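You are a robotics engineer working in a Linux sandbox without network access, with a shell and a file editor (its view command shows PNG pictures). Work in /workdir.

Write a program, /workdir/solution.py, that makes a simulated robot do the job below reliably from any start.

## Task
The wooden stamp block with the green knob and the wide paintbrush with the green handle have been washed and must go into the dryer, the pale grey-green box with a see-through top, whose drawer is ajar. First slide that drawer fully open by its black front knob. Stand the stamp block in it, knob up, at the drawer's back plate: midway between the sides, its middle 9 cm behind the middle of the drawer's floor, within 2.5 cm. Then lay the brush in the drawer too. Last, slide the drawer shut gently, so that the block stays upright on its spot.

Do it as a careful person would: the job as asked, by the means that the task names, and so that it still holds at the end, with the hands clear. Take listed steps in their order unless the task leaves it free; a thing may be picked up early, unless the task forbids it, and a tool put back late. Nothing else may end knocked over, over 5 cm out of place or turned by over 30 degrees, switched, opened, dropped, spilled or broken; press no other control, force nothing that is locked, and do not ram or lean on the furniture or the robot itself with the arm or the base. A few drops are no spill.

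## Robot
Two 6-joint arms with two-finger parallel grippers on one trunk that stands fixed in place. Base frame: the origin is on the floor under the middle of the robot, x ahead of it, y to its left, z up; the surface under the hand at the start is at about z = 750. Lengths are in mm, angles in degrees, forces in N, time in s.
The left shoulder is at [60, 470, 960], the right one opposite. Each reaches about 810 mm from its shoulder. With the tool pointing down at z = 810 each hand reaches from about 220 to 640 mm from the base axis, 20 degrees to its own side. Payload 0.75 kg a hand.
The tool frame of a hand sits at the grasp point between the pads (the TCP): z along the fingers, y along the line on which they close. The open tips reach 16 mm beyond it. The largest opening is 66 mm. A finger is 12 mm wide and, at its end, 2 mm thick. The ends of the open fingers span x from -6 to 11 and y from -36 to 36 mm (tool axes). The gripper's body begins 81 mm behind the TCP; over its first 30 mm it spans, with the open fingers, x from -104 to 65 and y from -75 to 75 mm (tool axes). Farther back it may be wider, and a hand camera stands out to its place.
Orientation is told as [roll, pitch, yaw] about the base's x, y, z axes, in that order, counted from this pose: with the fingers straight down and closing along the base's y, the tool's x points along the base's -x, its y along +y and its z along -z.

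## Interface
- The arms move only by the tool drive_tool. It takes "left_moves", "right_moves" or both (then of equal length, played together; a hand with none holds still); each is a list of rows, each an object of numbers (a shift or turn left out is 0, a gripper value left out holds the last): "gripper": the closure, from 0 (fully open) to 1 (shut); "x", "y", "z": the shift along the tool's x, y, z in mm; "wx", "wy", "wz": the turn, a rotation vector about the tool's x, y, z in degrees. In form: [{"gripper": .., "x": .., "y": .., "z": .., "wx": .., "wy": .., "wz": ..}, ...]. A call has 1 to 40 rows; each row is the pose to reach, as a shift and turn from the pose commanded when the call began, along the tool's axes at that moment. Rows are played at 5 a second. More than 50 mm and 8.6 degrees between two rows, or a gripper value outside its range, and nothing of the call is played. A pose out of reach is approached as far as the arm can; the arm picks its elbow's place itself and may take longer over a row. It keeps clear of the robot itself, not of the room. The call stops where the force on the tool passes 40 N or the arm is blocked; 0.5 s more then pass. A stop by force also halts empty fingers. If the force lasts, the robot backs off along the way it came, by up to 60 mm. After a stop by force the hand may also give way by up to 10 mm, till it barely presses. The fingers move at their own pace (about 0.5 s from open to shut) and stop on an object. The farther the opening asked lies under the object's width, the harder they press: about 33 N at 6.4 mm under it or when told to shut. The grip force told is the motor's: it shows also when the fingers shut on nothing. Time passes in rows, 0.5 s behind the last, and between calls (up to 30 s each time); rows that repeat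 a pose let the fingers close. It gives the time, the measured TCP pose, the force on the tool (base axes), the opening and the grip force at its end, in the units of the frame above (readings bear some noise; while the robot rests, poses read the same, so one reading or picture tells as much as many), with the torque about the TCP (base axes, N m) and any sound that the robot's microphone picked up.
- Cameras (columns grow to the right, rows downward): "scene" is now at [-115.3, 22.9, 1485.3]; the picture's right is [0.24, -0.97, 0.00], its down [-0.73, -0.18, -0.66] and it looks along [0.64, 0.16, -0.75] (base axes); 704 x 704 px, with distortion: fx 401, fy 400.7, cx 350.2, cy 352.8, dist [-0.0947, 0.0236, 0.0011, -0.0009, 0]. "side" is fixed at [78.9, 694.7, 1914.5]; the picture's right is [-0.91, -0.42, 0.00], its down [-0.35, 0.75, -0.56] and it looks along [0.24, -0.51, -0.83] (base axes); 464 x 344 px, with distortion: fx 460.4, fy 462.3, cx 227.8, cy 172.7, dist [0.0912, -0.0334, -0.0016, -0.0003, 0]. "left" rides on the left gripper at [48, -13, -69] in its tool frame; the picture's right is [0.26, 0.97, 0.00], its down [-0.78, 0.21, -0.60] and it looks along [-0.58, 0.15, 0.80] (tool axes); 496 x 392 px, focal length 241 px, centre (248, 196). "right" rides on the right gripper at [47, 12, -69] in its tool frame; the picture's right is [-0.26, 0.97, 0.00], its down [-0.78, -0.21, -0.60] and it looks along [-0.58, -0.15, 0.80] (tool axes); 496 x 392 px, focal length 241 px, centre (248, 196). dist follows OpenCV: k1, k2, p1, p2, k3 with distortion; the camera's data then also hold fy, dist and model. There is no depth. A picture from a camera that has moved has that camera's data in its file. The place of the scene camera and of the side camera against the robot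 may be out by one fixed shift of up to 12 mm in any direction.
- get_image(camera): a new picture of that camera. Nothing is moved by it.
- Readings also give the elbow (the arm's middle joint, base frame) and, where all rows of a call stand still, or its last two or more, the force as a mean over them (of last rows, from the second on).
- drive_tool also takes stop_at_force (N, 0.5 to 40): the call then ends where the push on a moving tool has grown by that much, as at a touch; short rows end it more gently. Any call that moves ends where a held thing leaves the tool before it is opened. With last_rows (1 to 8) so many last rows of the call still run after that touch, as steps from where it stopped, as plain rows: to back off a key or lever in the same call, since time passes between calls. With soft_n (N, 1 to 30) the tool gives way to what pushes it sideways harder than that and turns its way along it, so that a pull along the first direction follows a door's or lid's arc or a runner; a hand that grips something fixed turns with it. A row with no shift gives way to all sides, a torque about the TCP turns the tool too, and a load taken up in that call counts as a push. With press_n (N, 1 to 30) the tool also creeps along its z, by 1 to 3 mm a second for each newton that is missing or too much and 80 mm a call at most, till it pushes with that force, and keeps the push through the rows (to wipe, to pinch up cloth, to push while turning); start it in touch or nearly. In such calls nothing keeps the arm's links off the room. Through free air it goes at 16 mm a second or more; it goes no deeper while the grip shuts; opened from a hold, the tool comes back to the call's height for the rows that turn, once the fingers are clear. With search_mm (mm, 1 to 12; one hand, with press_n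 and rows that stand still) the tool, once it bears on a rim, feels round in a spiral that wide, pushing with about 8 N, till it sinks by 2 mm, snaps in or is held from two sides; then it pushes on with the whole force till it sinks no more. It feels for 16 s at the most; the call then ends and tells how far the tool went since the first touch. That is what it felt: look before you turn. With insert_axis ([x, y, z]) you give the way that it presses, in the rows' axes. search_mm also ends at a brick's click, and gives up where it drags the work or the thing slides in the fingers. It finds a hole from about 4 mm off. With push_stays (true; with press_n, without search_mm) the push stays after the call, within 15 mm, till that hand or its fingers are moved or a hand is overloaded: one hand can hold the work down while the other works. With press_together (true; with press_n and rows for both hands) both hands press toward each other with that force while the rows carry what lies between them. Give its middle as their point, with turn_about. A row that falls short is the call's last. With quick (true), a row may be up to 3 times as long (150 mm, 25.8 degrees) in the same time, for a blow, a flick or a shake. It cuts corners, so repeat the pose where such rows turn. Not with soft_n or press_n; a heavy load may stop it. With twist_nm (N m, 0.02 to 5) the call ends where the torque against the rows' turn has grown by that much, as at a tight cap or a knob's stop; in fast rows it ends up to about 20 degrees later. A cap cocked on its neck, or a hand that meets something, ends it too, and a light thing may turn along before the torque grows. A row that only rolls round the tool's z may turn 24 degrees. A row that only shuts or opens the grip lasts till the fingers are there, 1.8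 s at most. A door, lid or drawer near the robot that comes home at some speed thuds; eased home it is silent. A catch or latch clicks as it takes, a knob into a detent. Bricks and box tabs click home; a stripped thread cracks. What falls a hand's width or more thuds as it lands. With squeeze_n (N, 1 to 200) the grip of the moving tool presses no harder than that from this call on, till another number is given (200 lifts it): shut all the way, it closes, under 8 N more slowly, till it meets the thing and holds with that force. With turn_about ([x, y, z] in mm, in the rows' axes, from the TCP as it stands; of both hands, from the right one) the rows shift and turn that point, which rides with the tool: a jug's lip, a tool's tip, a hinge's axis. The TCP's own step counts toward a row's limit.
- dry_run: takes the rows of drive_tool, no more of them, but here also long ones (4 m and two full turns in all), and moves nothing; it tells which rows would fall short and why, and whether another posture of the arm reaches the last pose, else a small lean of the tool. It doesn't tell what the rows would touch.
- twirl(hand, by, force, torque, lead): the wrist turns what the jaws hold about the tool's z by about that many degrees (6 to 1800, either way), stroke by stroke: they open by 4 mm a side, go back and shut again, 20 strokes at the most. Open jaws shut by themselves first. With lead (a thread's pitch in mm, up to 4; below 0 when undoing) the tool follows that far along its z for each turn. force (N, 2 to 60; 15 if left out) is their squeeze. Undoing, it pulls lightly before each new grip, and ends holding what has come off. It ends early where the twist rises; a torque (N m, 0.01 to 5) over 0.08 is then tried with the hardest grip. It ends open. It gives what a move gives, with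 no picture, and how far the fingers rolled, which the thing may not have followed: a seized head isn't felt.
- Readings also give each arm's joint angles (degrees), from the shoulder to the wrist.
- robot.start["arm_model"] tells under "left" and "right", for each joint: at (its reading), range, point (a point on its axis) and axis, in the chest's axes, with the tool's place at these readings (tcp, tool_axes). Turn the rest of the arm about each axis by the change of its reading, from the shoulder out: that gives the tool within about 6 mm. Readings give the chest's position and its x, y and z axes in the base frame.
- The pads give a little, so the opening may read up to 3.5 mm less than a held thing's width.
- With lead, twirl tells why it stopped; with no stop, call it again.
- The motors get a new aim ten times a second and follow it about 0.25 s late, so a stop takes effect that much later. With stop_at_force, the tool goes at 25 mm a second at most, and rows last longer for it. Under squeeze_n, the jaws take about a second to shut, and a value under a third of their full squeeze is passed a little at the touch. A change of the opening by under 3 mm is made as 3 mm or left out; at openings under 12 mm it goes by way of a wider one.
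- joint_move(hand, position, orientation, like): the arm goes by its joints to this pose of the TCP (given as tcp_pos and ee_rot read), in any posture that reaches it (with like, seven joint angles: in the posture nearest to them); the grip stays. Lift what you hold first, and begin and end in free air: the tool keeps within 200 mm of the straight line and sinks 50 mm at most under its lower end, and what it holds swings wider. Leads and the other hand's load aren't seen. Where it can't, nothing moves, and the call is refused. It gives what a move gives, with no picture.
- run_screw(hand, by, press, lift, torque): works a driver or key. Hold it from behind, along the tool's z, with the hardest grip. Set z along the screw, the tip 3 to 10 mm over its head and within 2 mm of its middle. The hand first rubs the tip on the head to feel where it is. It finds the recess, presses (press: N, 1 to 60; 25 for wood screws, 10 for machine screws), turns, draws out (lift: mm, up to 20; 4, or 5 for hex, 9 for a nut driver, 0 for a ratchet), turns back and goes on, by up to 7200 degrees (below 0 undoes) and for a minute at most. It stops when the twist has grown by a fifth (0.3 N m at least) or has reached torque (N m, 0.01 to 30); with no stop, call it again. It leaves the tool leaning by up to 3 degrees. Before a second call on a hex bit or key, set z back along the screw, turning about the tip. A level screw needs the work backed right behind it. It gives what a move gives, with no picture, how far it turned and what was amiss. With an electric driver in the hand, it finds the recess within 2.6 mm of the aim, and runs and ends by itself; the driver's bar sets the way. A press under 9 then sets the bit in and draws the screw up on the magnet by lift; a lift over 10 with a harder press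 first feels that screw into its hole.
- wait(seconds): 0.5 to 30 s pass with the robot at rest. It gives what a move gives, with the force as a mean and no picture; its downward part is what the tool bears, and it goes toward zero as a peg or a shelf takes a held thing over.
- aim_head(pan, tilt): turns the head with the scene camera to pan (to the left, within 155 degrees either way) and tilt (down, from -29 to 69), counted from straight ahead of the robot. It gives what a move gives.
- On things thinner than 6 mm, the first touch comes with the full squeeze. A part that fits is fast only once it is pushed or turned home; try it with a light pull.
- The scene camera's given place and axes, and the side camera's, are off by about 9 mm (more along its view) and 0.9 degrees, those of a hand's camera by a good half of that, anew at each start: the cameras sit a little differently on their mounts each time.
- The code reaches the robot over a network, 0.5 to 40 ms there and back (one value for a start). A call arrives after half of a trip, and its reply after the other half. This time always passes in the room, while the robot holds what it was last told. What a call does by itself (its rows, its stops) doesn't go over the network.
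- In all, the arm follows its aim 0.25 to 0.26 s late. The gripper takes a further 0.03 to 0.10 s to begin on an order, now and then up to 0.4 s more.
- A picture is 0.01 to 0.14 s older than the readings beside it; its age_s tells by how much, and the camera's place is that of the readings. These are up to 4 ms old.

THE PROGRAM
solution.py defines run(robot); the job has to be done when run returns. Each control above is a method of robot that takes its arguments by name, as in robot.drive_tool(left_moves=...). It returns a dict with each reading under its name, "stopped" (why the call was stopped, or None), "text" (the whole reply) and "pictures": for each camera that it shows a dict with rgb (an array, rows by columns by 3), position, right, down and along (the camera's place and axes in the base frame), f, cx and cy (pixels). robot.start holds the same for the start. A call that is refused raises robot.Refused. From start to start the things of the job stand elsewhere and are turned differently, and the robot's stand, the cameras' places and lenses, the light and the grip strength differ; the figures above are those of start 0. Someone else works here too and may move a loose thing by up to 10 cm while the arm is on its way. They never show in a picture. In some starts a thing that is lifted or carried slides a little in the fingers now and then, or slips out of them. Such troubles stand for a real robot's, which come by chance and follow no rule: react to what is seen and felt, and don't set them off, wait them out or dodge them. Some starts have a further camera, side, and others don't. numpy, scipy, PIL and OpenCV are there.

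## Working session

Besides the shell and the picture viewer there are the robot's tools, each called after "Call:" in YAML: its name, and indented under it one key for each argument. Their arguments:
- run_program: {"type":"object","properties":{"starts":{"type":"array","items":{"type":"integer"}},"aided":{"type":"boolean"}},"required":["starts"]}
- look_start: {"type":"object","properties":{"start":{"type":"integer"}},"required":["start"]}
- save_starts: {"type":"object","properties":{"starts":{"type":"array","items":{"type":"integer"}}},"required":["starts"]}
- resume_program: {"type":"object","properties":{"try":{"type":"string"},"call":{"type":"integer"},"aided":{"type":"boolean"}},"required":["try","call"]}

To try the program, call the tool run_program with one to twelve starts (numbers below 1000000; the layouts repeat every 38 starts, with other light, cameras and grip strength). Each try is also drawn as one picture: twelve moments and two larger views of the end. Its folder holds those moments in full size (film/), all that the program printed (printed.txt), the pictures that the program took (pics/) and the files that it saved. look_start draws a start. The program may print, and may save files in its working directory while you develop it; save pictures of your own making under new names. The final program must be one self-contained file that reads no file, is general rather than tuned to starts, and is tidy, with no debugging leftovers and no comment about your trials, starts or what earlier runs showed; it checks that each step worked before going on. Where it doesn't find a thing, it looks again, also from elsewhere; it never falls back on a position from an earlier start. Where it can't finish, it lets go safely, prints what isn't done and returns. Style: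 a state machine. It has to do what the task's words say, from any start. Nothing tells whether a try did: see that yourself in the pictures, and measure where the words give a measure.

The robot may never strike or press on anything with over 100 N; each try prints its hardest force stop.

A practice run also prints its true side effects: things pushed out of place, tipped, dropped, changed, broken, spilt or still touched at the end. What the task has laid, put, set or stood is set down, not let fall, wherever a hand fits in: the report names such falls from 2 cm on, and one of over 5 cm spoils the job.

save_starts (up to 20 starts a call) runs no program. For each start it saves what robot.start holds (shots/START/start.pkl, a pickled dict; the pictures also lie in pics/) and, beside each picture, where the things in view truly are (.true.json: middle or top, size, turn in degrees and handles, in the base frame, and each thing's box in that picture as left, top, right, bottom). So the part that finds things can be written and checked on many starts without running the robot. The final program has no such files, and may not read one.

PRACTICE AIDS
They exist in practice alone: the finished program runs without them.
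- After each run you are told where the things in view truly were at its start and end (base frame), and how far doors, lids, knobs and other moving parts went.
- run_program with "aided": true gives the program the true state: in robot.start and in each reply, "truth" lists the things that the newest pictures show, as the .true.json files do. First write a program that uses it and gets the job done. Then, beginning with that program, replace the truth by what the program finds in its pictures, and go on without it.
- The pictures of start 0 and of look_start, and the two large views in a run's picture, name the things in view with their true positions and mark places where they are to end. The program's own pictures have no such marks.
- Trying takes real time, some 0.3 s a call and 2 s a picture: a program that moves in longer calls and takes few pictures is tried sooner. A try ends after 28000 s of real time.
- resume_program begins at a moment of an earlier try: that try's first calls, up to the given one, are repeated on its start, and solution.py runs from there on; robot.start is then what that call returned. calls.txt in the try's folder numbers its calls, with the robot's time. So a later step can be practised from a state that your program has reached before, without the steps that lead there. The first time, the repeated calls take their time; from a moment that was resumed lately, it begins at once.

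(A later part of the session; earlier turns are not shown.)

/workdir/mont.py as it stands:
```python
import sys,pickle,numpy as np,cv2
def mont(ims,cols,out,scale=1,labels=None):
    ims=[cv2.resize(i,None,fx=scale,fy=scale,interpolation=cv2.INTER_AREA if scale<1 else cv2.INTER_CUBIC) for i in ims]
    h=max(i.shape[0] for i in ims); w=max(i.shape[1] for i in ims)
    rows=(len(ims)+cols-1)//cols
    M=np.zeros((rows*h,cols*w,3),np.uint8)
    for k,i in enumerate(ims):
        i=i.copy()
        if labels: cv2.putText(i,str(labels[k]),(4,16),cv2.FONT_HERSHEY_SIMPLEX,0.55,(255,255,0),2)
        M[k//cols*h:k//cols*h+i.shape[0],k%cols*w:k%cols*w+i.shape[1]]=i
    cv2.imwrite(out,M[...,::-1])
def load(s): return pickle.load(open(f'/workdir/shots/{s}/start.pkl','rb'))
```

```bash
cd /workdir && cat src/d_things.py src/e_room.py
```

```text
# ---------------------------------------------------------------- the stamp and the brush
# A thing's frame lies where it is gripped, with z along its green part.

@dataclass(eq=False)
class Shape:
    name: str
    rings: tuple   # the green part as (z, radius)
    boxes: tuple   # the whole thing as (low, high)
    rests: tuple   # its poses at rest on a level at the origin, the proper one first
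    width: float   # where it is gripped

    def __post_init__(self):
        around = np.radians(np.arange(0, 360, 18))
        self.ring_points = np.array([[(r * np.cos(a), r * np.sin(a), z) for a in around]
                                     for z, r in self.rings])
        self.points = np.vstack([box_points(low, high, 15) for low, high in self.boxes])


def box_points(low, high, step):
    axes = [np.linspace(a, b, 2 + int((b - a) / step)) for a, b in zip(low, high)]
    points = np.array(list(itertools.product(*axes)))
    return points[((points == low) | (points == high)).any(1)]


STAMP_GRIP_HEIGHT = 55.5
STAMP = Shape("stamp", rings=((-36.5, 7.3), (-21.5, 6.2), (0, 13), (11, 8.3)),
              boxes=(((-14, -30, -STAMP_GRIP_HEIGHT), (14, 30, -36.5)),
                     ((-11, -11, -36.5), (11, 11, 10.5))),
              rests=(shift(z=STAMP_GRIP_HEIGHT), shift(z=12.5) @ turn("y", 92.4),
                     shift(z=11.3) @ turn("y", 116) @ turn("z", 90)), width=25)
BRUSH = Shape("brush", rings=((-108, 3), (-45, 4.9), (8, 6), (35, 5)),
              boxes=(((-5, -5, -108), (5, 5, 76)),),
              rests=(shift(z=5.8) @ turn("y", 88.6),), width=12)

DRAWER_KNOB = Shape("drawer's knob", rings=((-17, 5.5), (-7, 4.7), (-5.5, 8.5), (-2.5, 12),
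                                            (2, 12), (5.5, 9.5)),
                    boxes=(((-12, -12, -17), (12, 12, 6)),), rests=(), width=24)


def green_mask(view):
    """Plainly green pixels, with the dark ones that adjoin them: rims, necks and specks."""
    colours = view.smooth + 6
    greys = colours[np.ptp(colours, axis=2) < 0.22 * colours.max(2)]
    red, green, blue = np.moveaxis(colours / np.median(greys / greys[:, :1], axis=0), 2, 0)
    ground = cv2.morphologyEx(cv2.medianBlur(view.rgb[..., 0], 5), cv2.MORPH_CLOSE, np.ones((61, 61)))
    dark = (red < 0.67 * ground) & (green > 0.72 * red) & (green > 1.07 * blue)
    plain = (green > 1.08 * red) & (green > 0.57 * (red + blue)) & (red < 110)
    faint = dark & (green > 0.545 * (red + blue))
    mask = binary_dilation((plain if view.arm else plain | faint) & (view.clear > 0),
                           iterations=14 if view.arm else 6, mask=dark & (view.clear > 0))
    mask = cv2.morphologyEx(mask.astype(np.uint8), cv2.MORPH_CLOSE, np.ones((5, 5)))
    return binary_fill_holes(mask) * view.clear


def silhouette(view, shape, pose):
    """The green part drawn into a window of the picture: the window and its cover, 0 to 1."""
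    pixels = view.project(apply(pose, shape.ring_points))
    size = np.array(view.clear.shape[::-1])
    low = np.clip(pixels.min((0, 1)) - 7, 0, size - 1).astype(int)
    high = np.clip(pixels.max((0, 1)) + 8, low + 1, size).astype(int)
    cover = np.zeros((high - low)[::-1] * 2, np.uint8)
    for pair in zip(pixels, pixels[1:]):
        corners = ((np.vstack(pair) - low + 0.25) * 32).astype(np.int32)
        cv2.fillConvexPoly(cover, cv2.convexHull(corners), 255, cv2.LINE_AA, 4)
    cover = cv2.resize(cover, tuple((high - low).tolist()), interpolation=cv2.INTER_AREA)
    return np.s_[low[1]:high[1], low[0]:high[0]], cover / 255


def fit_shape(view, mask, shape, pose_of, steps):
    """Moves pose_of(x) till the rings cover the mask; gives that pose and a grade up to 1."""
    worth = (2.0 * mask - 1) * view.clear

    def loss(x):
        window, cover = silhouette(view, shape, pose_of(x))
        return -(cover * worth[window]).sum()

    simplex = np.vstack([np.zeros(len(steps)), np.diag(steps)])
    pose = pose_of(minimize(loss, simplex[0], method="Nelder-Mead",
                            options={"initial_simplex": simplex, "xatol": 0.15, "fatol": 1}).x)
    window, cover = silhouette(view, shape, pose)
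    away = cv2.distanceTransform((cover < 0.5).astype(np.uint8), cv2.DIST_L2, 3)
    inside, around = (part & (view.clear[window] > 0) for part in (away == 0, abs(away - 3) < 1.6))
    shown = view.shows(view.project(apply(pose, shape.ring_points))).mean()
    if shown < 0.45 or not inside.any() or not around.any():
        return pose, 0.0
    return pose, mask[window][inside].mean() - 1.5 * mask[window][around].mean()


def spot_things(view, shape, level_at):
    """All poses at rest that a picture suggests for a thing, as (grade, pose), the best first.

    level_at(point) gives the height of what lies under a point, or None outside the work area.
    """
    mask, found = green_mask(view), []
    count, labels = cv2.connectedComponents(cv2.dilate(mask, np.ones((5, 5))))
    for label, rest in itertools.product(range(1, count), shape.rests):
        pixels = np.argwhere((labels == label) & (mask > 0))[:, ::-1]
        middle = apply(rest, shape.ring_points.mean((0, 1)))
        level = level_at(view.on_level(pixels.mean(0), DESK_Z + middle[2])[0])
        if level is None or len(pixels) < 15:
            continue
        points = view.on_level(pixels, level + middle[2])[:, :2]
        centre = points.mean(0)
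        spread, axes = np.linalg.eigh(np.cov(points.T))
        if not 0.05 < np.sqrt(spread[1]) / np.ptp(shape.ring_points[..., 2]) < 1.5:
            continue
        standing = rest[2, 2] > 0.9
        for yaw in heading(axes[:, 1]) + np.array([0] if standing else [0, 180]):
            start = shift(*centre, level) @ turn("z", yaw)
            pose, grade = fit_shape(
                view, mask, shape,
                lambda x: start @ shift(*x[:2]) @ turn("z", x[2:].sum()) @ shift(-middle[0]) @ rest,
                (6, 3) if standing else (8, 3, 4))
            found.append((grade + 0.05 * standing, pose))
    return sorted(found, key=lambda entry: -entry[0])


def turn_block(view, pose):
    """Turns a standing stamp's pose till its block's outline lies on a change of colour."""
    corners = box_points(*STAMP.boxes[0], np.inf)
    hidden = cv2.dilate(green_mask(view), np.ones((9, 9))) | (1 - view.clear)

    def contrast(yaw):
        outline = cv2.convexHull(view.project(apply(pose @ turn("z", yaw), corners))
                                 .astype(np.float32))[:, 0]
        sides = np.roll(outline, -1, 0) - outline
        pixels = outline + sides * np.linspace(0.1, 0.9, 12)[:, None, None]
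        across = 2.5 * unit(sides)[:, ::-1] * (-1, 1)
        steps = [np.log((sample(colour, pixels + across) + 15) / (sample(colour, pixels - across) + 15))
                 for colour in np.moveaxis(view.smooth, 2, 0)]
        weights = np.linalg.norm(sides, axis=1) * (sample(hidden, pixels) == 0)
        change = np.abs(steps[2] - steps[0]) + 0.3 * np.abs(steps[1])
        return (change * weights).sum() / (weights.sum() + 1)

    return pose @ turn("z", max(np.arange(-90, 90, 1.5), key=contrast))


def spot_knob(view, dryer):
    """Where the drawer's knob is, in the dryer's frame; None if the picture does not show it."""
    brightness = view.smooth.max(2)
    ground = cv2.morphologyEx(brightness, cv2.MORPH_CLOSE, np.ones((71, 71)))
    mask = (brightness < 0.55 * ground) & (view.smooth[..., 2] > 0.7 * view.smooth[..., 0])
    mask = binary_fill_holes(mask & (view.clear > 0))
    openings = np.arange(-5, DRAWER_TRAVEL + 8, 4)

    def pose_of(opening, aside=0.0):
        return dryer @ shift(*KNOB) @ shift(-opening, aside) @ turn("y", -90)

    def covered(opening):
        window, cover = silhouette(view, DRAWER_KNOB, pose_of(opening))
        return (cover * (2.0 * mask[window] - 1) * view.clear[window]).sum()

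    start = max(openings, key=covered)
    pose, grade = fit_shape(view, mask, DRAWER_KNOB, lambda x: pose_of(start + x[0], x[1]), (3, 3))
    return apply(inverse(dryer), pose[:3, 3]) if grade > 0.6 else None
# ---------------------------------------------------------------- planning

DECK_FRONT, DECK_TOP = 180.0, 834.0
TRAY_FLOOR, TRAY_RIM, TRAY_HALF, TRAY_MIDDLE, TRAY_BACK = 15.0, 27.0, 122.0, 107.0, 213.0
CEILING = 94.0
CLUTTER_HEIGHT = 50.0     # only fingers at work come nearer to the desk
STAND_OFF = 75.0
HOVER = 70.0
PAD_MIDDLE = 3.4
JAW_MARGIN = 20.0
HAND_BODY = np.vstack([box_points(low, high, 26) for low, high in (
    ((-104, -75, -111), (65, 75, -81)),     # gripper
    ((35, -35, -90), (65, 35, -55)),        # camera
    ((-50, -50, -235), (50, 50, -111)))])   # wrist


@functools.cache
def hand_points(width):
    return np.vstack([finger_edges(width, np.arange(0, 98, 6)).reshape(-1, 3), HAND_BODY])


def clearance(points, boxes):
    """How far the nearest point lies outside the boxes, each (frame, low, high)."""
    least = np.inf
    for frame, low, high in boxes:
        local = apply(inverse(frame), points)
        outside = np.maximum(low - local, local - high)
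        least = min(least, (np.linalg.norm(np.maximum(outside, 0), axis=1)
                            + np.minimum(outside.max(1), 0)).min())
    return least


def fixed_boxes(dryer, opening):
    """The robot's deck, the dryer with its drawer, and all that lies behind its window."""
    front, back = PLATE_FRONT - opening, PLATE_BACK - opening
    return [(np.eye(4), (-500, -900, 0), (DECK_FRONT, 900, DECK_TOP)),
            (dryer, (0, -HOUSING_HALF, CEILING), (HOUSING_DEPTH, HOUSING_HALF, HOUSING_TOP)),
            (dryer, (TRAY_BACK - DRAWER_TRAVEL, -HOUSING_HALF, 0), (HOUSING_DEPTH, HOUSING_HALF, CEILING)),
            (dryer, (WINDOW_BACK, -2000, 0), (2000, 2000, 2000)),
            (dryer, (front, -PLATE_HALF, 0), (back, PLATE_HALF, PLATE_TOP)),
            (dryer, (back, TRAY_HALF, 0), (1, PLATE_HALF, TRAY_RIM)),
            (dryer, (back, -PLATE_HALF, 0), (1, -TRAY_HALF, TRAY_RIM))]


def strain(arm, pose):
    """A cost that grows as the arm nears full stretch or a joint's end; inf out of reach."""
    span = np.linalg.norm(apply(pose, (0, 0, -WRIST_TO_TCP)) - arm.shoulder)
    spare = arm.spare(pose) if span < 585 else 0
    if spare < 2:
        return np.inf
    return max(0, span - 530) ** 2 / 300 + max(0, 14 - spare) ** 2 / 20


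def hand_cost(arm, pose, width, boxes):
    """The strain, and a cost for coming near to anything; inf for a clash."""
    cost = strain(arm, pose)
    if cost == np.inf:
        return cost
    room = min(clearance(apply(pose, hand_points(width)), boxes),
               apply(pose, HAND_BODY)[:, 2].min() - DESK_Z - CLUTTER_HEIGHT + 10)
    return cost + max(0, 13 - room) ** 2 / 15 + 8 * max(0, 4 - room) if room > -4 else np.inf


def cheapest(options, count=1):
    """Of tuples that begin with a cost, the cheapest possible ones."""
    return sorted((option for option in options if option[0] < np.inf), key=lambda o: o[0])[:count]


def aimed(arm, target, distance, yaw, lean, spin=0.0):
    """The hand's pose whose camera sees the target from that far, just past the fingertips."""
    pose = hand_pose((0, 0, 0), yaw, lean) @ turn("z", spin)
    seen = apply(pose @ arm.mount, unit(np.array([0, -0.36, 1])) * distance)
    return shift(*(target - seen)) @ pose


def grasps(shape, pose, level):
    """Ways to hold a thing at rest on that level, as (cost, hand's pose in the thing's frame)."""
    if pose[2, 2] > 0.9:
        yaws, leans = heading(pose[:3, 0]) + np.arange(0, 360, 15), range(0, 51, 10)
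        styles = [(0, -5)] + [(tilt, 4) for tilt in (0, -15, 15, -30, 30)]
    else:
        yaws, styles = heading(pose[:3, 2]) + np.array([0, 180]), [(0, 4)]
        leans = range(-60, 61, 10) if shape is STAMP else range(-30, 41, 10)
    tips = finger_edges(shape.width + JAW_MARGIN, [0]).reshape(-1, 3)
    for yaw, lean, (tilt, depth) in itertools.product(yaws, leans, styles):
        hand = (shift(*pose[:3, 3]) @ turn("z", yaw) @ turn("x", tilt)
                @ hand_pose((0, 0, 0), 0, lean) @ shift(-PAD_MIDDLE, 0, depth))
        too_low = max(0, level + 0.5 - apply(hand, tips)[:, 2].min())
        yield ((lean / 30) ** 2 + (tilt / 12) ** 2 + (4 - depth) / 2,
               inverse(pose) @ hand @ shift(z=too_low / hand[2, 2]))


def way_out(shape, pose, boxes):
    """The least level shift after which a thing can be lifted straight up."""
    column = np.vstack([apply(raised(pose, z), shape.points) for z in np.linspace(15, HOVER, 5)])
    for distance in (0, 15, 30, 45, 60):
        steps = [turn("z", way)[:3, 0] * distance for way in range(0, 360 if distance else 1, 15)]
        step = max(steps, key=lambda step: clearance(column + step, boxes))
        if clearance(column + step, boxes) > 10:
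            return step
    return np.zeros(3)


def site_cost(arm, shape, pose, grasp, step, boxes):
    """The cost of taking a thing from a place, or putting it there, with the ways in and out."""
    hand, width = pose @ grasp, shape.width + JAW_MARGIN
    cost = hand_cost(arm, hand, width, boxes)
    if cost < np.inf:
        cost += (strain(arm, hand @ shift(z=-STAND_OFF))
                 + hand_cost(arm, shift(*step) @ raised(hand, HOVER), shape.width, boxes)) / 3
    return cost


@dataclass
class Move:
    """A thing's way from where it lies to a goal."""
    arm: Arm
    shape: Shape
    grasp: np.ndarray
    goal: np.ndarray
```

```bash
cd /workdir && cat src/f_work.py && cat dev/lib.py dev/log.py dev/probe1.py dev/plan.py
```

```text
# ---------------------------------------------------------------- the workplace

STAMP_BEHIND_MIDDLE, STAMP_AIM, STAMP_SLACK = 90.0, 85.0, 16.0
FREE_DESK = ((-430, -420), (-140, 115))   # corners, in the dryer's frame, of where to put things by


class Bench:
    """What is known of the workplace, and the robot's ways of looking and moving in it."""

    def __init__(self, robot):
        self.robot = robot
        self.arms = {side: Arm(robot, side) for side in ("left", "right")}
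        self.survey = Survey(self.arms)
        self.main = None          # the arm that works at the drawer
        self.opening = None
        self.poses = {}           # by shape, where last seen or put
        self.held = None          # the Move under way
        self.templates = {}       # by calibrated arm, a view with open fingers

    @property
    def dryer(self):
        return self.survey.dryer()

    def local(self, points):
        return apply(inverse(self.dryer), points)

    def boxes(self, without=None, opening=None):
        if not self.survey.sightings:
            return []
        boxes = fixed_boxes(self.dryer, self.opening if opening is None else opening)
        return boxes + [(pose, *box) for shape, pose in self.poses.items() if shape is not without
                        for box in shape.boxes]

    def level_at(self, point):
        """The height of the tray or the desk under a point; None outside the work area."""
        along, across, _ = self.local(point)
        if abs(across) < PLATE_HALF and -self.opening < along < TRAY_BACK - self.opening + 15:
            return self.dryer[2, 3] + TRAY_FLOOR
        return self.dryer[2, 3] if along < 20 and across < 200 and np.hypot(*point[:2]) < 800 else None

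    # ---- moving

    def travel(self, arm, target, pace=35.0):
        """Moves through free air, in as low an arc as keeps clear."""
        if not arm.aim_known:
            arm.renew_aim()
        points, boxes = hand_points(round(arm.width)), self.boxes()
        if self.held and self.held.arm is arm:
            points = np.vstack([points, apply(inverse(self.held.grasp), self.held.shape.points)])
        boxes.append((np.eye(4), (-2000, -2000, 0), (2000, 2000, DESK_Z + CLUTTER_HEIGHT - 20)))
        end = arm.joints_for(target)
        if end is None:
            raise Setback(f"the {arm.side} hand cannot reach that far")

        def room(hop):
            along = [clearance(apply(arm.forward(joints), points), boxes)
                     for joints in arm.arc(end, hop, eased(30))]
            return min(along) - min(22, along[0] - 3, along[-1] - 3)

        hop = next((hop for hop in (0, 3, 6, 10, 15, 22, 30) if room(hop) >= 0), None)
        if hop is None:
            raise Setback(f"there is no clear way for the {arm.side} hand")
        arm.sweep(target, hop, pace)

    def park(self, arm):
        rest = hand_pose(arm.shoulder + (190, -arm.mirror * 50, 110), 0)
        if np.linalg.norm(arm.pose[:3, 3] - rest[:3, 3]) > 40:
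            self.travel(arm, rest)

    def take_turn(self, arm):
        """Gets the other arm out of the way, and this one ready."""
        for other in self.arms.values():
            if other is not arm:
                self.park(other)
        if arm not in self.templates:
            self.calibrate(arm)

    def back_off(self, arm, distance=STAND_OFF):
        arm.line(arm.pose @ shift(z=-distance), 16)
        arm.grip(FULL_OPENING)

    # ---- looking

    def look(self, arm=None):
        camera = arm.side if arm else "scene"
        view = View(self.robot.get_image(camera=camera)["pictures"][camera], arm)
        view.pose = self.survey.camera(view)
        if arm in self.templates:
            view.hide_fingers()
        return view

    def head_views(self):
        """Pictures from the head: as it stands, then turned elsewhere."""
        yield self.look()
        for pan, tilt in ((5, 52), (30, 45), (-20, 50)):
            self.robot.aim_head(pan=pan, tilt=tilt)
            yield self.look()

    def calibrate(self, arm):
        """Looks at the dryer from postures as unlike as may be, to learn the arm's errors."""
        knob, facing = apply(self.dryer, KNOB - (self.opening, 0, 0)), heading(self.dryer[:3, 0])
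        poses = []
        for distance in (280, 340, 400, 470, 550):
            options = [aimed(arm, knob, distance, facing + yaw, lean, spin) for yaw, lean, spin in
                       itertools.product((0, -20, 20, -40, 40, 60), (25, 10, 40, 50), (0, -20, 20))]
            poses += [pose for pose in options if strain(arm, pose) < 4 and pose[2, 3] > DESK_Z + 150
                      and clearance(apply(pose, hand_points(FULL_OPENING)), self.boxes()) > 50]
            if len(poses) > 24 and distance > 300:
                break
        if not poses:
            raise Setback(f"the {arm.side} hand cannot get a view of the dryer")
        unlike = np.linalg.norm([arm.joints_for(pose) - arm.joints for pose in poses], axis=1)
        index, unlike, views, seen = unlike.argmin(), np.inf, [], 0
        while seen < 4 or len(views) < 5:
            if len(views) > 10:
                raise Setback(f"the {arm.side} camera does not make out the dryer")
            self.travel(arm, poses[index])
            views.append(self.look(arm))
            unlike = np.minimum(unlike, np.linalg.norm(
                [arm.joints_for(pose) - arm.joints for pose in poses], axis=1))
            index = unlike.argmax()
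            if len(views) == 5:
                arm.mount = fit_mount(views)
            for view in views if len(views) == 5 else views[5:][-1:]:
                view.hide_fingers()
                view.pose = self.survey.camera(view)
                sighting = sight_dryer(view, self.dryer, self.opening, 3 if seen else 8)
                if sighting:
                    self.survey.add(sighting)
                    self.opening += (sighting.opening - self.opening) / (seen + 1)
                    seen += 1
        self.templates[arm] = views[0]

    def viewpoints(self, arm, points, count):
        """Poses of the hand whose camera shows the points well, from different sides."""
        template, middle, options = self.templates[arm], points.mean(0), []
        blockers, boxes = fixed_boxes(self.dryer, self.opening), self.boxes()
        for distance, yaw, lean in itertools.product((190, 250, 320), range(0, 360, 20),
                                                     (-15, 0, 15, 30, 45)):
            pose = aimed(arm, middle, distance, yaw, lean)
            cost = strain(arm, pose)
            if cost < np.inf:
                camera = pose @ arm.mount
                sight = np.linspace(middle + 25 * unit(camera[:3, 3] - middle), camera[:3, 3], 40)
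                cost += (distance / 60 + (lean / 20) ** 2 + max(0, 12 - clearance(sight, blockers))
                         + np.linalg.norm(arm.joints_for(pose) - arm.joints) / 60
                         + 12 * (1 - template.shows(template.project(points, camera)).mean()))
                options.append((cost, pose))
        chosen = []
        for _, pose in cheapest(options, len(options)):
            body = apply(pose, hand_points(FULL_OPENING))
            if (all(np.linalg.norm(gap(pose, other)[3:]) > 35 for other in chosen)
                    and body[:, 2].min() > DESK_Z + CLUTTER_HEIGHT + 25 and clearance(body, boxes) > 25):
                chosen.append(pose)
            if len(chosen) == count:
                break
        return chosen

    def spot(self, view, shape):
        """Notes the thing's pose if a hand's picture shows it clearly."""
        found = spot_things(view, shape, self.level_at)
        if not found or found[0][0] < 0.72:
            return False
        pose = found[0][1]
        self.poses[shape] = turn_block(view, pose) if pose[2, 2] > 0.9 else pose
        return True

    def guesses(self, shape):
        """Places worth a close look: where the thing was, what the head sees, then all over."""
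        if shape in self.poses:
            yield apply(self.poses[shape], shape.points)
            self.park(self.main)
        for view in itertools.islice(self.head_views(), 2):
            for grade, pose in spot_things(view, shape, self.level_at)[:1]:
                if grade > 0.2:
                    yield apply(pose, shape.points)
        for along, across in itertools.product((-330, -110), (30, -170, -370)):
            yield apply(self.dryer @ shift(along, across), box_points((-90, -90, 0), (90, 90, 1), 45))

    def find(self, shape):
        """Gets a close view of a thing, and gives its pose."""
        self.take_turn(self.main)
        for points in self.guesses(shape):
            for pose in self.viewpoints(self.main, points, 2):
                self.travel(self.main, pose)
                if self.spot(self.look(self.main), shape):
                    return self.poses[shape]
        self.poses.pop(shape, None)
        raise Setback(f"the {shape.name} is not to be found")

    # ---- where things belong

    def tray(self):
        """The middle of the floor of the fully open drawer."""
        return self.dryer @ shift(TRAY_MIDDLE - DRAWER_TRAVEL, 0, TRAY_FLOOR)

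    def goals(self, shape):
        """The thing's poses in the open drawer, as (cost, pose)."""
        if shape is STAMP:
            return [(abs(skew) / 5, self.tray() @ shift(STAMP_AIM - abs(skew) / 2)
                     @ turn("z", yaw + skew) @ STAMP.rests[0])
                    for yaw in (0, 180) for skew in (0, -12, 12)]
        stamp = self.tray() @ shift(STAMP_AIM) @ STAMP.rests[0]
        boxes = fixed_boxes(self.dryer, DRAWER_TRAVEL) + [(stamp, *box) for box in STAMP.boxes]
        goals = []
        for along, across, yaw in itertools.product((-40, -15, 0), (0, -45, 45), range(0, 360, 15)):
            pose = self.tray() @ shift(along, across) @ turn("z", yaw) @ shift(16) @ BRUSH.rests[0]
            room = clearance(apply(pose, BRUSH.points), boxes)
            if room > 14:
                goals.append((max(0, 28 - room) ** 2 / 50, pose))
        return goals

    def in_place(self, shape):
        pose = inverse(self.tray()) @ self.poses[shape]
        if shape is STAMP:
            return pose[2, 2] > 0.9 and np.hypot(pose[0, 3] - STAMP_BEHIND_MIDDLE, pose[1, 3]) < STAMP_SLACK
        return (np.abs(apply(pose, shape.points)[:, :2]) < (TRAY_BACK - TRAY_MIDDLE + 3, TRAY_HALF + 3)).all()

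    def in_drawers_way(self, shape, pose, margin):
        """Whether a thing on the desk lies where the drawer or the hand on its knob will go."""
        if self.opening > DRAWER_TRAVEL - 10 or self.local(pose[:3, 3])[0] > -self.opening:
            return False
        front = PLATE_FRONT - DRAWER_TRAVEL
        way = [(self.dryer, (front, -PLATE_HALF, -20), (0, PLATE_HALF, 200))]
        if shape is STAMP:
            way.append((self.dryer, (front - 35, -35, -20), (0, 35, 200)))
        return clearance(apply(pose, shape.points), way) < margin

    def free_spots(self, shape):
        """Poses on bare desk, as (cost, pose), that are out of the way of everything."""
        self.park(self.main)
        view, boxes, spots = self.look(), self.boxes(shape), []
        red, green, blue = np.moveaxis(view.smooth + 6, 2, 0)
        odd = ((blue > 0.55 * red) | (green > 0.8 * red)) & (view.smooth.max(2) > 75)
        odd = cv2.morphologyEx(odd.astype(np.uint8), cv2.MORPH_OPEN, np.ones((7, 7)))
        low, high = np.array(FREE_DESK)
        for along, across, yaw in itertools.product(range(low[0], high[0], 30), range(low[1], high[1], 30),
                                                    range(0, 360 if shape is BRUSH else 180, 30)):
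            pose = self.dryer @ shift(along, across) @ turn("z", yaw) @ shape.rests[0]
            points = apply(pose, shape.points)
            flat = self.local(points)[:, :2]
            if ((flat < low) | (flat > high)).any() or self.in_drawers_way(shape, pose, 25):
                continue
            room = min(clearance(points, boxes), points[:, 0].min() - DECK_FRONT)
            near = np.vstack([points * (1, 1, 0) + (x, y, DESK_Z) for x in (-20, 20) for y in (-20, 20)])
            if room > 25 and self.level_at(pose[:3, 3]) == self.dryer[2, 3] and not sample(odd, view.project(near)).any():
                edge = min((flat - low).min(), (high - flat).min())
                spots.append((max(0, 60 - room) / 20 + max(0, 30 - edge) / 20, pose))
        return spots

    # ---- choosing how to move a thing

    def pick_options(self, arm, shape, pose, boxes, count):
        step = way_out(shape, pose, boxes)
        return cheapest(((cost + site_cost(arm, shape, pose, grasp, step, boxes), grasp)
                         for cost, grasp in grasps(shape, pose, self.level_at(pose[:3, 3]))), count)

    def best_goal(self, arm, shape, picks, goals, boxes):
        """The cheapest (cost, Move) from the ways to pick a thing up and the goals."""
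        rough = cheapest(((pick_cost + goal_cost + strain(arm, goal @ grasp), pick_cost + goal_cost, grasp, goal)
                          for pick_cost, grasp in picks for goal_cost, goal in goals), 2000)
        best, steps = (np.inf, None), {}
        for least, cost, grasp, goal in rough:
            if least >= best[0]:
                break
            if id(goal) not in steps:
                steps[id(goal)] = way_out(shape, goal, boxes)
            cost += site_cost(arm, shape, goal, grasp, steps[id(goal)], boxes)
            if cost < best[0]:
                best = cost, Move(arm, shape, grasp, goal)
        return best

    def plan_direct(self, shape):
        boxes = self.boxes(shape)
        picks = self.pick_options(self.main, shape, self.poses[shape], boxes, 300)
        return self.best_goal(self.main, shape, picks, self.goals(shape), boxes)

    def plan_aside(self, shape):
        """The cheapest (cost, Move) to a free spot, counting the way on from there."""
        later, goals = self.boxes(shape, DRAWER_TRAVEL), self.goals(shape)
        onward = cheapest(((cost + self.best_goal(self.main, shape, [(0, grasp)], goals, later)[0], grasp)
                           for cost, grasp in grasps(shape, shape.rests[0], 0)), 10)
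        spots = cheapest(((self.best_goal(self.main, shape, onward, [spot], later)[0], spot[1])
                          for spot in self.free_spots(shape)), 400)
        boxes, plans = self.boxes(shape), []
        for arm in self.arms.values():
            picks = self.pick_options(arm, shape, self.poses[shape], boxes, 16)
            cost, move = self.best_goal(arm, shape, picks, spots, boxes)
            plans.append((cost + 2 * (arm is not self.main), move))
        return min(plans, key=lambda plan: plan[0])

    def plan(self, shape):
        """Straight into the drawer if that is easy enough, else by way of a free spot."""
        direct = self.plan_direct(shape)
        cost, move = direct
        if cost > 9:
            aside = self.plan_aside(shape)
            cost, move = aside if aside[0] + 5 < cost else direct
        if not move:
            raise Setback(f"no hand can take the {shape.name} where it lies")
        return move

    def knob_hold(self, opening):
        """The hand's pose on the knob, in the knob's frame, that serves from here to that opening."""
        options = []
        for lean, roll in itertools.product(range(15, 60, 5), range(-50, 51, 10)):
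            hold = turn("x", roll) @ hand_pose((0, 0, 0), 0, lean) @ shift(-PAD_MIDDLE, 0, -2)
            cost = ((lean - 28) / 15) ** 2 + (roll / 25) ** 2
            for place in np.linspace(self.opening, opening, 3):
                pose = self.dryer @ shift(*KNOB) @ shift(-place) @ hold
                things = [box for box in self.boxes(opening=place) if self.local(box[0][:3, 3])[2] < 15
                          or self.level_at(box[0][:3, 3]) == self.dryer[2, 3]]
                cost += (hand_cost(self.main, pose, DRAWER_KNOB.width + JAW_MARGIN, things)
                         + strain(self.main, pose @ shift(z=-STAND_OFF)) / 3)
            options.append((cost, hold))
        if not cheapest(options):
            raise Setback("the hand cannot work the drawer's knob")
        return cheapest(options)[0][1]
import glob,sys,types,pickle,os
import numpy as np, cv2
sys.path.insert(0,'/workdir')
np.set_printoptions(precision=2,suppress=True,linewidth=200)
S=types.ModuleType('S'); sys.modules['S']=S
for p in sorted(glob.glob('/workdir/src/*.py')):
    exec(compile(open(p).read(),p,'exec'),S.__dict__)
globals().update({k:v for k,v in S.__dict__.items() if not k.startswith('__')})
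from mont import mont,load
from geo import truth
class FakeRobot:
    class Refused(Exception): pass
    def __init__(s,start): s.start=start
def true_dryer(T):
    d=T['dryer drawer'];a=-np.array(d['axis'],float);a/=np.linalg.norm(a)
    o=np.array(d['handles'][0])+a*(27+d['now'])-[0,0,58]
    return shift(*o)@turn('z',heading(a))
def mkview(e):
    v=View(e['pic']); v.pose=e['pose']; v.tag=e['tag']; v.truth=e['truth']
    if e['side']:
        v.arm=types.SimpleNamespace(side=e['side'],mount=e['mount']); v.width=e['width']; v.read=e['read']; v.hide_fingers()
    return v
def logviews(run):
    G=pickle.load(open(f'/workdir/runs/{run}/log.pkl','rb')); return G,[mkview(e) for e in G['views']]
def plane(v,o,ax,ay,xr,yr,k=6):
    X,Y=np.meshgrid(np.arange(*xr,1/k),np.arange(*yr,1/k)); P=np.array(o)+X[...,None]*ax+Y[...,None]*np.array(ay)
    q=v.project(P).astype(np.float32); im=cv2.remap(v.rgb,q[...,0],q[...,1],cv2.INTER_CUBIC)
    im=np.clip(im*1.5,0,255).astype(np.uint8)
    for x in range(int(np.ceil(xr[0]/10)*10),xr[1],10): im[::4,int((x-xr[0])*k)]=(255,255,0) if x==0 else (255,255,255)
    for y in range(int(np.ceil(yr[0]/10)*10),yr[1],10): im[int((y-yr[0])*k),::4]=(255,255,0) if y==0 else (255,255,255)
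    return im[::-1].copy()
def overlay(v,shape,pose,size=400,mask=None):
    q=v.project(apply(pose,shape.ring_points)); c=(q.reshape(-1,2).min(0)+q.reshape(-1,2).max(0))/2; h=max(np.ptp(q.reshape(-1,2),axis=0).max()*.65,22)+8
    k=size/2/h; A=np.array([[k,0,size/2-k*c[0]],[0,k,size/2-k*c[1]]])
    im=np.clip(cv2.warpAffine(v.rgb,A,(size,size),flags=cv2.INTER_CUBIC)*1.4,0,255).astype(np.uint8)
    m=cv2.warpAffine((green_mask(v) if mask is None else mask).astype(np.uint8),A,(size,size),flags=cv2.INTER_NEAREST)
    cv2.drawContours(im,cv2.findContours(m,cv2.RETR_LIST,cv2.CHAIN_APPROX_NONE)[0],-1,(0,255,0),1)
    s=np.zeros((size,size),np.uint8)
    for pr in zip(q,q[1:]): cv2.fillConvexPoly(s,cv2.convexHull((np.vstack(pr)*k+A[:,2]).round().astype(np.int32)),1)
    cv2.drawContours(im,cv2.findContours(s,cv2.RETR_LIST,cv2.CHAIN_APPROX_NONE)[0],-1,(255,0,255),1)
    if shape is STAMP:
        b=v.project(apply(pose,box_points(*STAMP.boxes[0],np.inf)))*k+A[:,2]
        cv2.polylines(im,[cv2.convexHull(b.round().astype(np.int32))],True,(0,255,255),1)
    return im
import pickle
LOG = []
_View = View.__init__


def _logged(self, picture, arm=None):
    _View(self, picture, arm)
    LOG.append(dict(pic=picture, view=self))


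View.__init__ = _logged


def save_log(survey, **more):
    out = []
    for e in LOG:
        v = e["view"]
        out.append(dict(pic={k: x for k, x in e["pic"].items()}, side=v.arm and v.arm.side,
                        read=getattr(v, "read", None), width=getattr(v, "width", None),
                        mount=v.arm and v.arm.mount, pose=survey.camera(v), tag=getattr(v, "tag", ""),
                        truth=getattr(v, "truth", None)))
    pickle.dump(dict(views=out, values=survey.values, dryer=survey.dryer(), **more), open("log.pkl", "wb"))
def run(robot):
    np.set_printoptions(precision=1, suppress=True, linewidth=200)
    arms = {h: Arm(robot, h) for h in ("left", "right")}
    sv = Survey(arms)
    def snap(arm, tag=""):
        name = arm.side if arm else "scene"
        r = robot.get_image(camera=name)
        v = View(r["pictures"][name], arm); v.tag = tag; v.truth = r.get("truth"); v.pose = sv.camera(v)
        return v
    def go(arm, p):
        arm.sweep(p); e = gap(p, arm.pose); print("err", (arm.pose[:3, 3] - p[:3, 3]), e[3:], "lag", arm.read - arm.aim)
    for h, a in arms.items():
        go(a, hand_pose((260, -a.mirror * 520, 1060), 0))
    sv.add(search_dryer(snap(None, "park")))
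    L = arms["left"]
    D = sv.dryer(); yaw = heading(D[:3, 0]); knob = apply(D, KNOB - (50, 0, 0))
    c = [aimed(L, knob, d, yaw + y, l, s) for d in (290, 370) for y in (0, -35, 35) for l in (25, 10, 40) for s in (0, -20, 20)]
    c = [p for p in c if strain(L, p) < 2 and clearance(apply(p, hand_points(66)), fixed_boxes(D, 50)) > 50]
    ch = [c[0]]
    while len(ch) < 5:
        ch.append(max(c, key=lambda p: min(np.linalg.norm(L.joints_for(p) - L.joints_for(q)) for q in ch)))
    V = []
    for p in ch:
        go(L, p); V.append(snap(L, "tour"))
    L.mount = fit_mount(V)
    for v in V:
        v.hide_fingers(); v.pose = sv.camera(v); g = sight_dryer(v, sv.dryer(), 50)
        if g: sv.add(g)
    print(len(c), len(sv.sightings), L.offsets)
    T = {t["name"]: t for t in robot.start["truth"]}
    d = T["dryer drawer"]; a = -np.array(d["axis"], float); a /= np.linalg.norm(a)
    true = shift(*(np.array(d["handles"][0]) + a * 77 - (0, 0, 58))) @ turn("z", heading(a))
    M = sv.dryer() @ inverse(true); D = sv.dryer()
    st = apply(M, T["rubber stamp"]["centre"]); br = apply(M, T["wide brush"]["centre"])
    boxes = fixed_boxes(D, 50) + [(shift(*st), (-35, -35, -40), (35, 35, 35)), (np.eye(4), (-2000, -2000, 0), (2000, 2000, 750))]
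    def views(tag, tgt, specs):
        for d, y, l in specs:
            p = aimed(L, tgt, d, y, l)
            cl = clearance(apply(p, hand_points(66)), boxes)
            if strain(L, p) < 8 and cl > 12:
                up = raised(L.pose, max(0, 900 - L.pose[2, 3])); L.sweep(up)
                L.sweep(raised(p, max(0, 900 - p[2, 3]))); go(L, p); snap(L, tag)
            else: print("skip", tag, d, y, l, strain(L, p), cl)
    views("stamp", st, [(150, 0, 20), (220, 0, 0), (150, -50, 45), (160, -90, 40), (150, -30, -15), (140, -45, 55)])
    by = T["wide brush"]["yaw"]
    views("brush", br, [(170, wrap(by + 60, 180) - 60, 0), (170, wrap(by + 150, 180) - 60, 15), (125, wrap(by + 150, 180) - 60, 25), (240, -50, 10)])
    views("knob", apply(D, KNOB - (50, 0, 0)), [(150, 0, 30), (135, -30, 20), (160, -20, 5)])
    p = hand_pose((380, 250, 1000), 0); go(L, p)
    r = L.play([dict(x=-45 * k) for k in range(1, 10)]); print(r["text"]); print({k: v for k, v in r.items() if k not in ("text", "truth", "pictures")})
    try:
        r = robot.joint_move(hand="left", position=[380, 250, 1000], orientation=[0, 0, 0]); print(r["text"]); L.take(r)
        print(L.read - L.joints_for(p))
        for k in range(2):
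            r = L.play([dict(z=30), dict(z=0)]); print(r["left_tcp_pos"], r["left_ee_rot"])
        r = robot.joint_move(hand="left", position=[381, 251, 1001], orientation=[0, 0, 0]); print(r["left_tcp_pos"], r["left_ee_rot"], r["time"])
    except robot.Refused as e: print("refused", e)
    save_log(sv, M=M)
from lib import *
import time
def bench(s):
    st=load(s);T=truth(s);D=true_dryer(T); R=FakeRobot(st); b=Bench(R)
    b.survey.origin=D; b.survey.sightings=[1]; b.main=b.arms['left']; b.opening=50.
    c=T['rubber stamp']; b.poses[STAMP]=shift(*c['centre'][:2],750)@turn('z',c['yaw']+90)@STAMP.rests[0]
    c=T['wide brush']; b.poses[BRUSH]=shift(*c['centre'][:2],750)@turn('z',c['yaw'])@shift(16)@BRUSH.rests[0]
    b.park=lambda a:None; v=View(st['pictures']['scene']); b.look=lambda a=None:v
    return b
def desc(b,m):
    h=inverse(b.dryer)@m.goal@m.grasp; g=inverse(b.dryer)@m.goal
    return f"{m.arm.side[0]}->{g[:2,3].round()} tilt {np.degrees(np.arccos(-h[2,2])):.0f}/{np.degrees(np.arcsin(h[2,1])):.0f} hd {heading(-h[:3,0]):.0f}"
def kd(h): return f"lean {np.degrees(np.arcsin(h[0,2])):.0f} roll {np.degrees(np.arcsin(h[2,1])):.0f}"
if __name__=='__main__':
  for s in map(int,sys.argv[1:]) if len(sys.argv)>1 else range(38):
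    b=bench(s); t=time.time(); o=f'{s:2}'
    try:
        for sh in (BRUSH,STAMP):
            if b.in_drawers_way(sh,b.poses[sh],8):
                c,m=b.plan_aside(sh); o+=f' ASIDE {sh.name} {c:.1f} {desc(b,m)};'; b.poses[sh]=m.goal
        o+=' open '+kd(b.knob_hold(205)); b.opening=205.
        for sh in (STAMP,BRUSH):
            for k in range(3):
                c=b.plan_direct(sh)[0]; m=b.plan(sh); o+=f' | {sh.name} {c:.1f} {desc(b,m)}'; b.poses[sh]=m.goal
                if b.in_place(sh): break
        o+=' | shut '+kd(b.knob_hold(0))
    except Setback as e: o+=' !!! '+str(e)
    print(o,'%.0fs'%(time.time()-t),flush=True)
```

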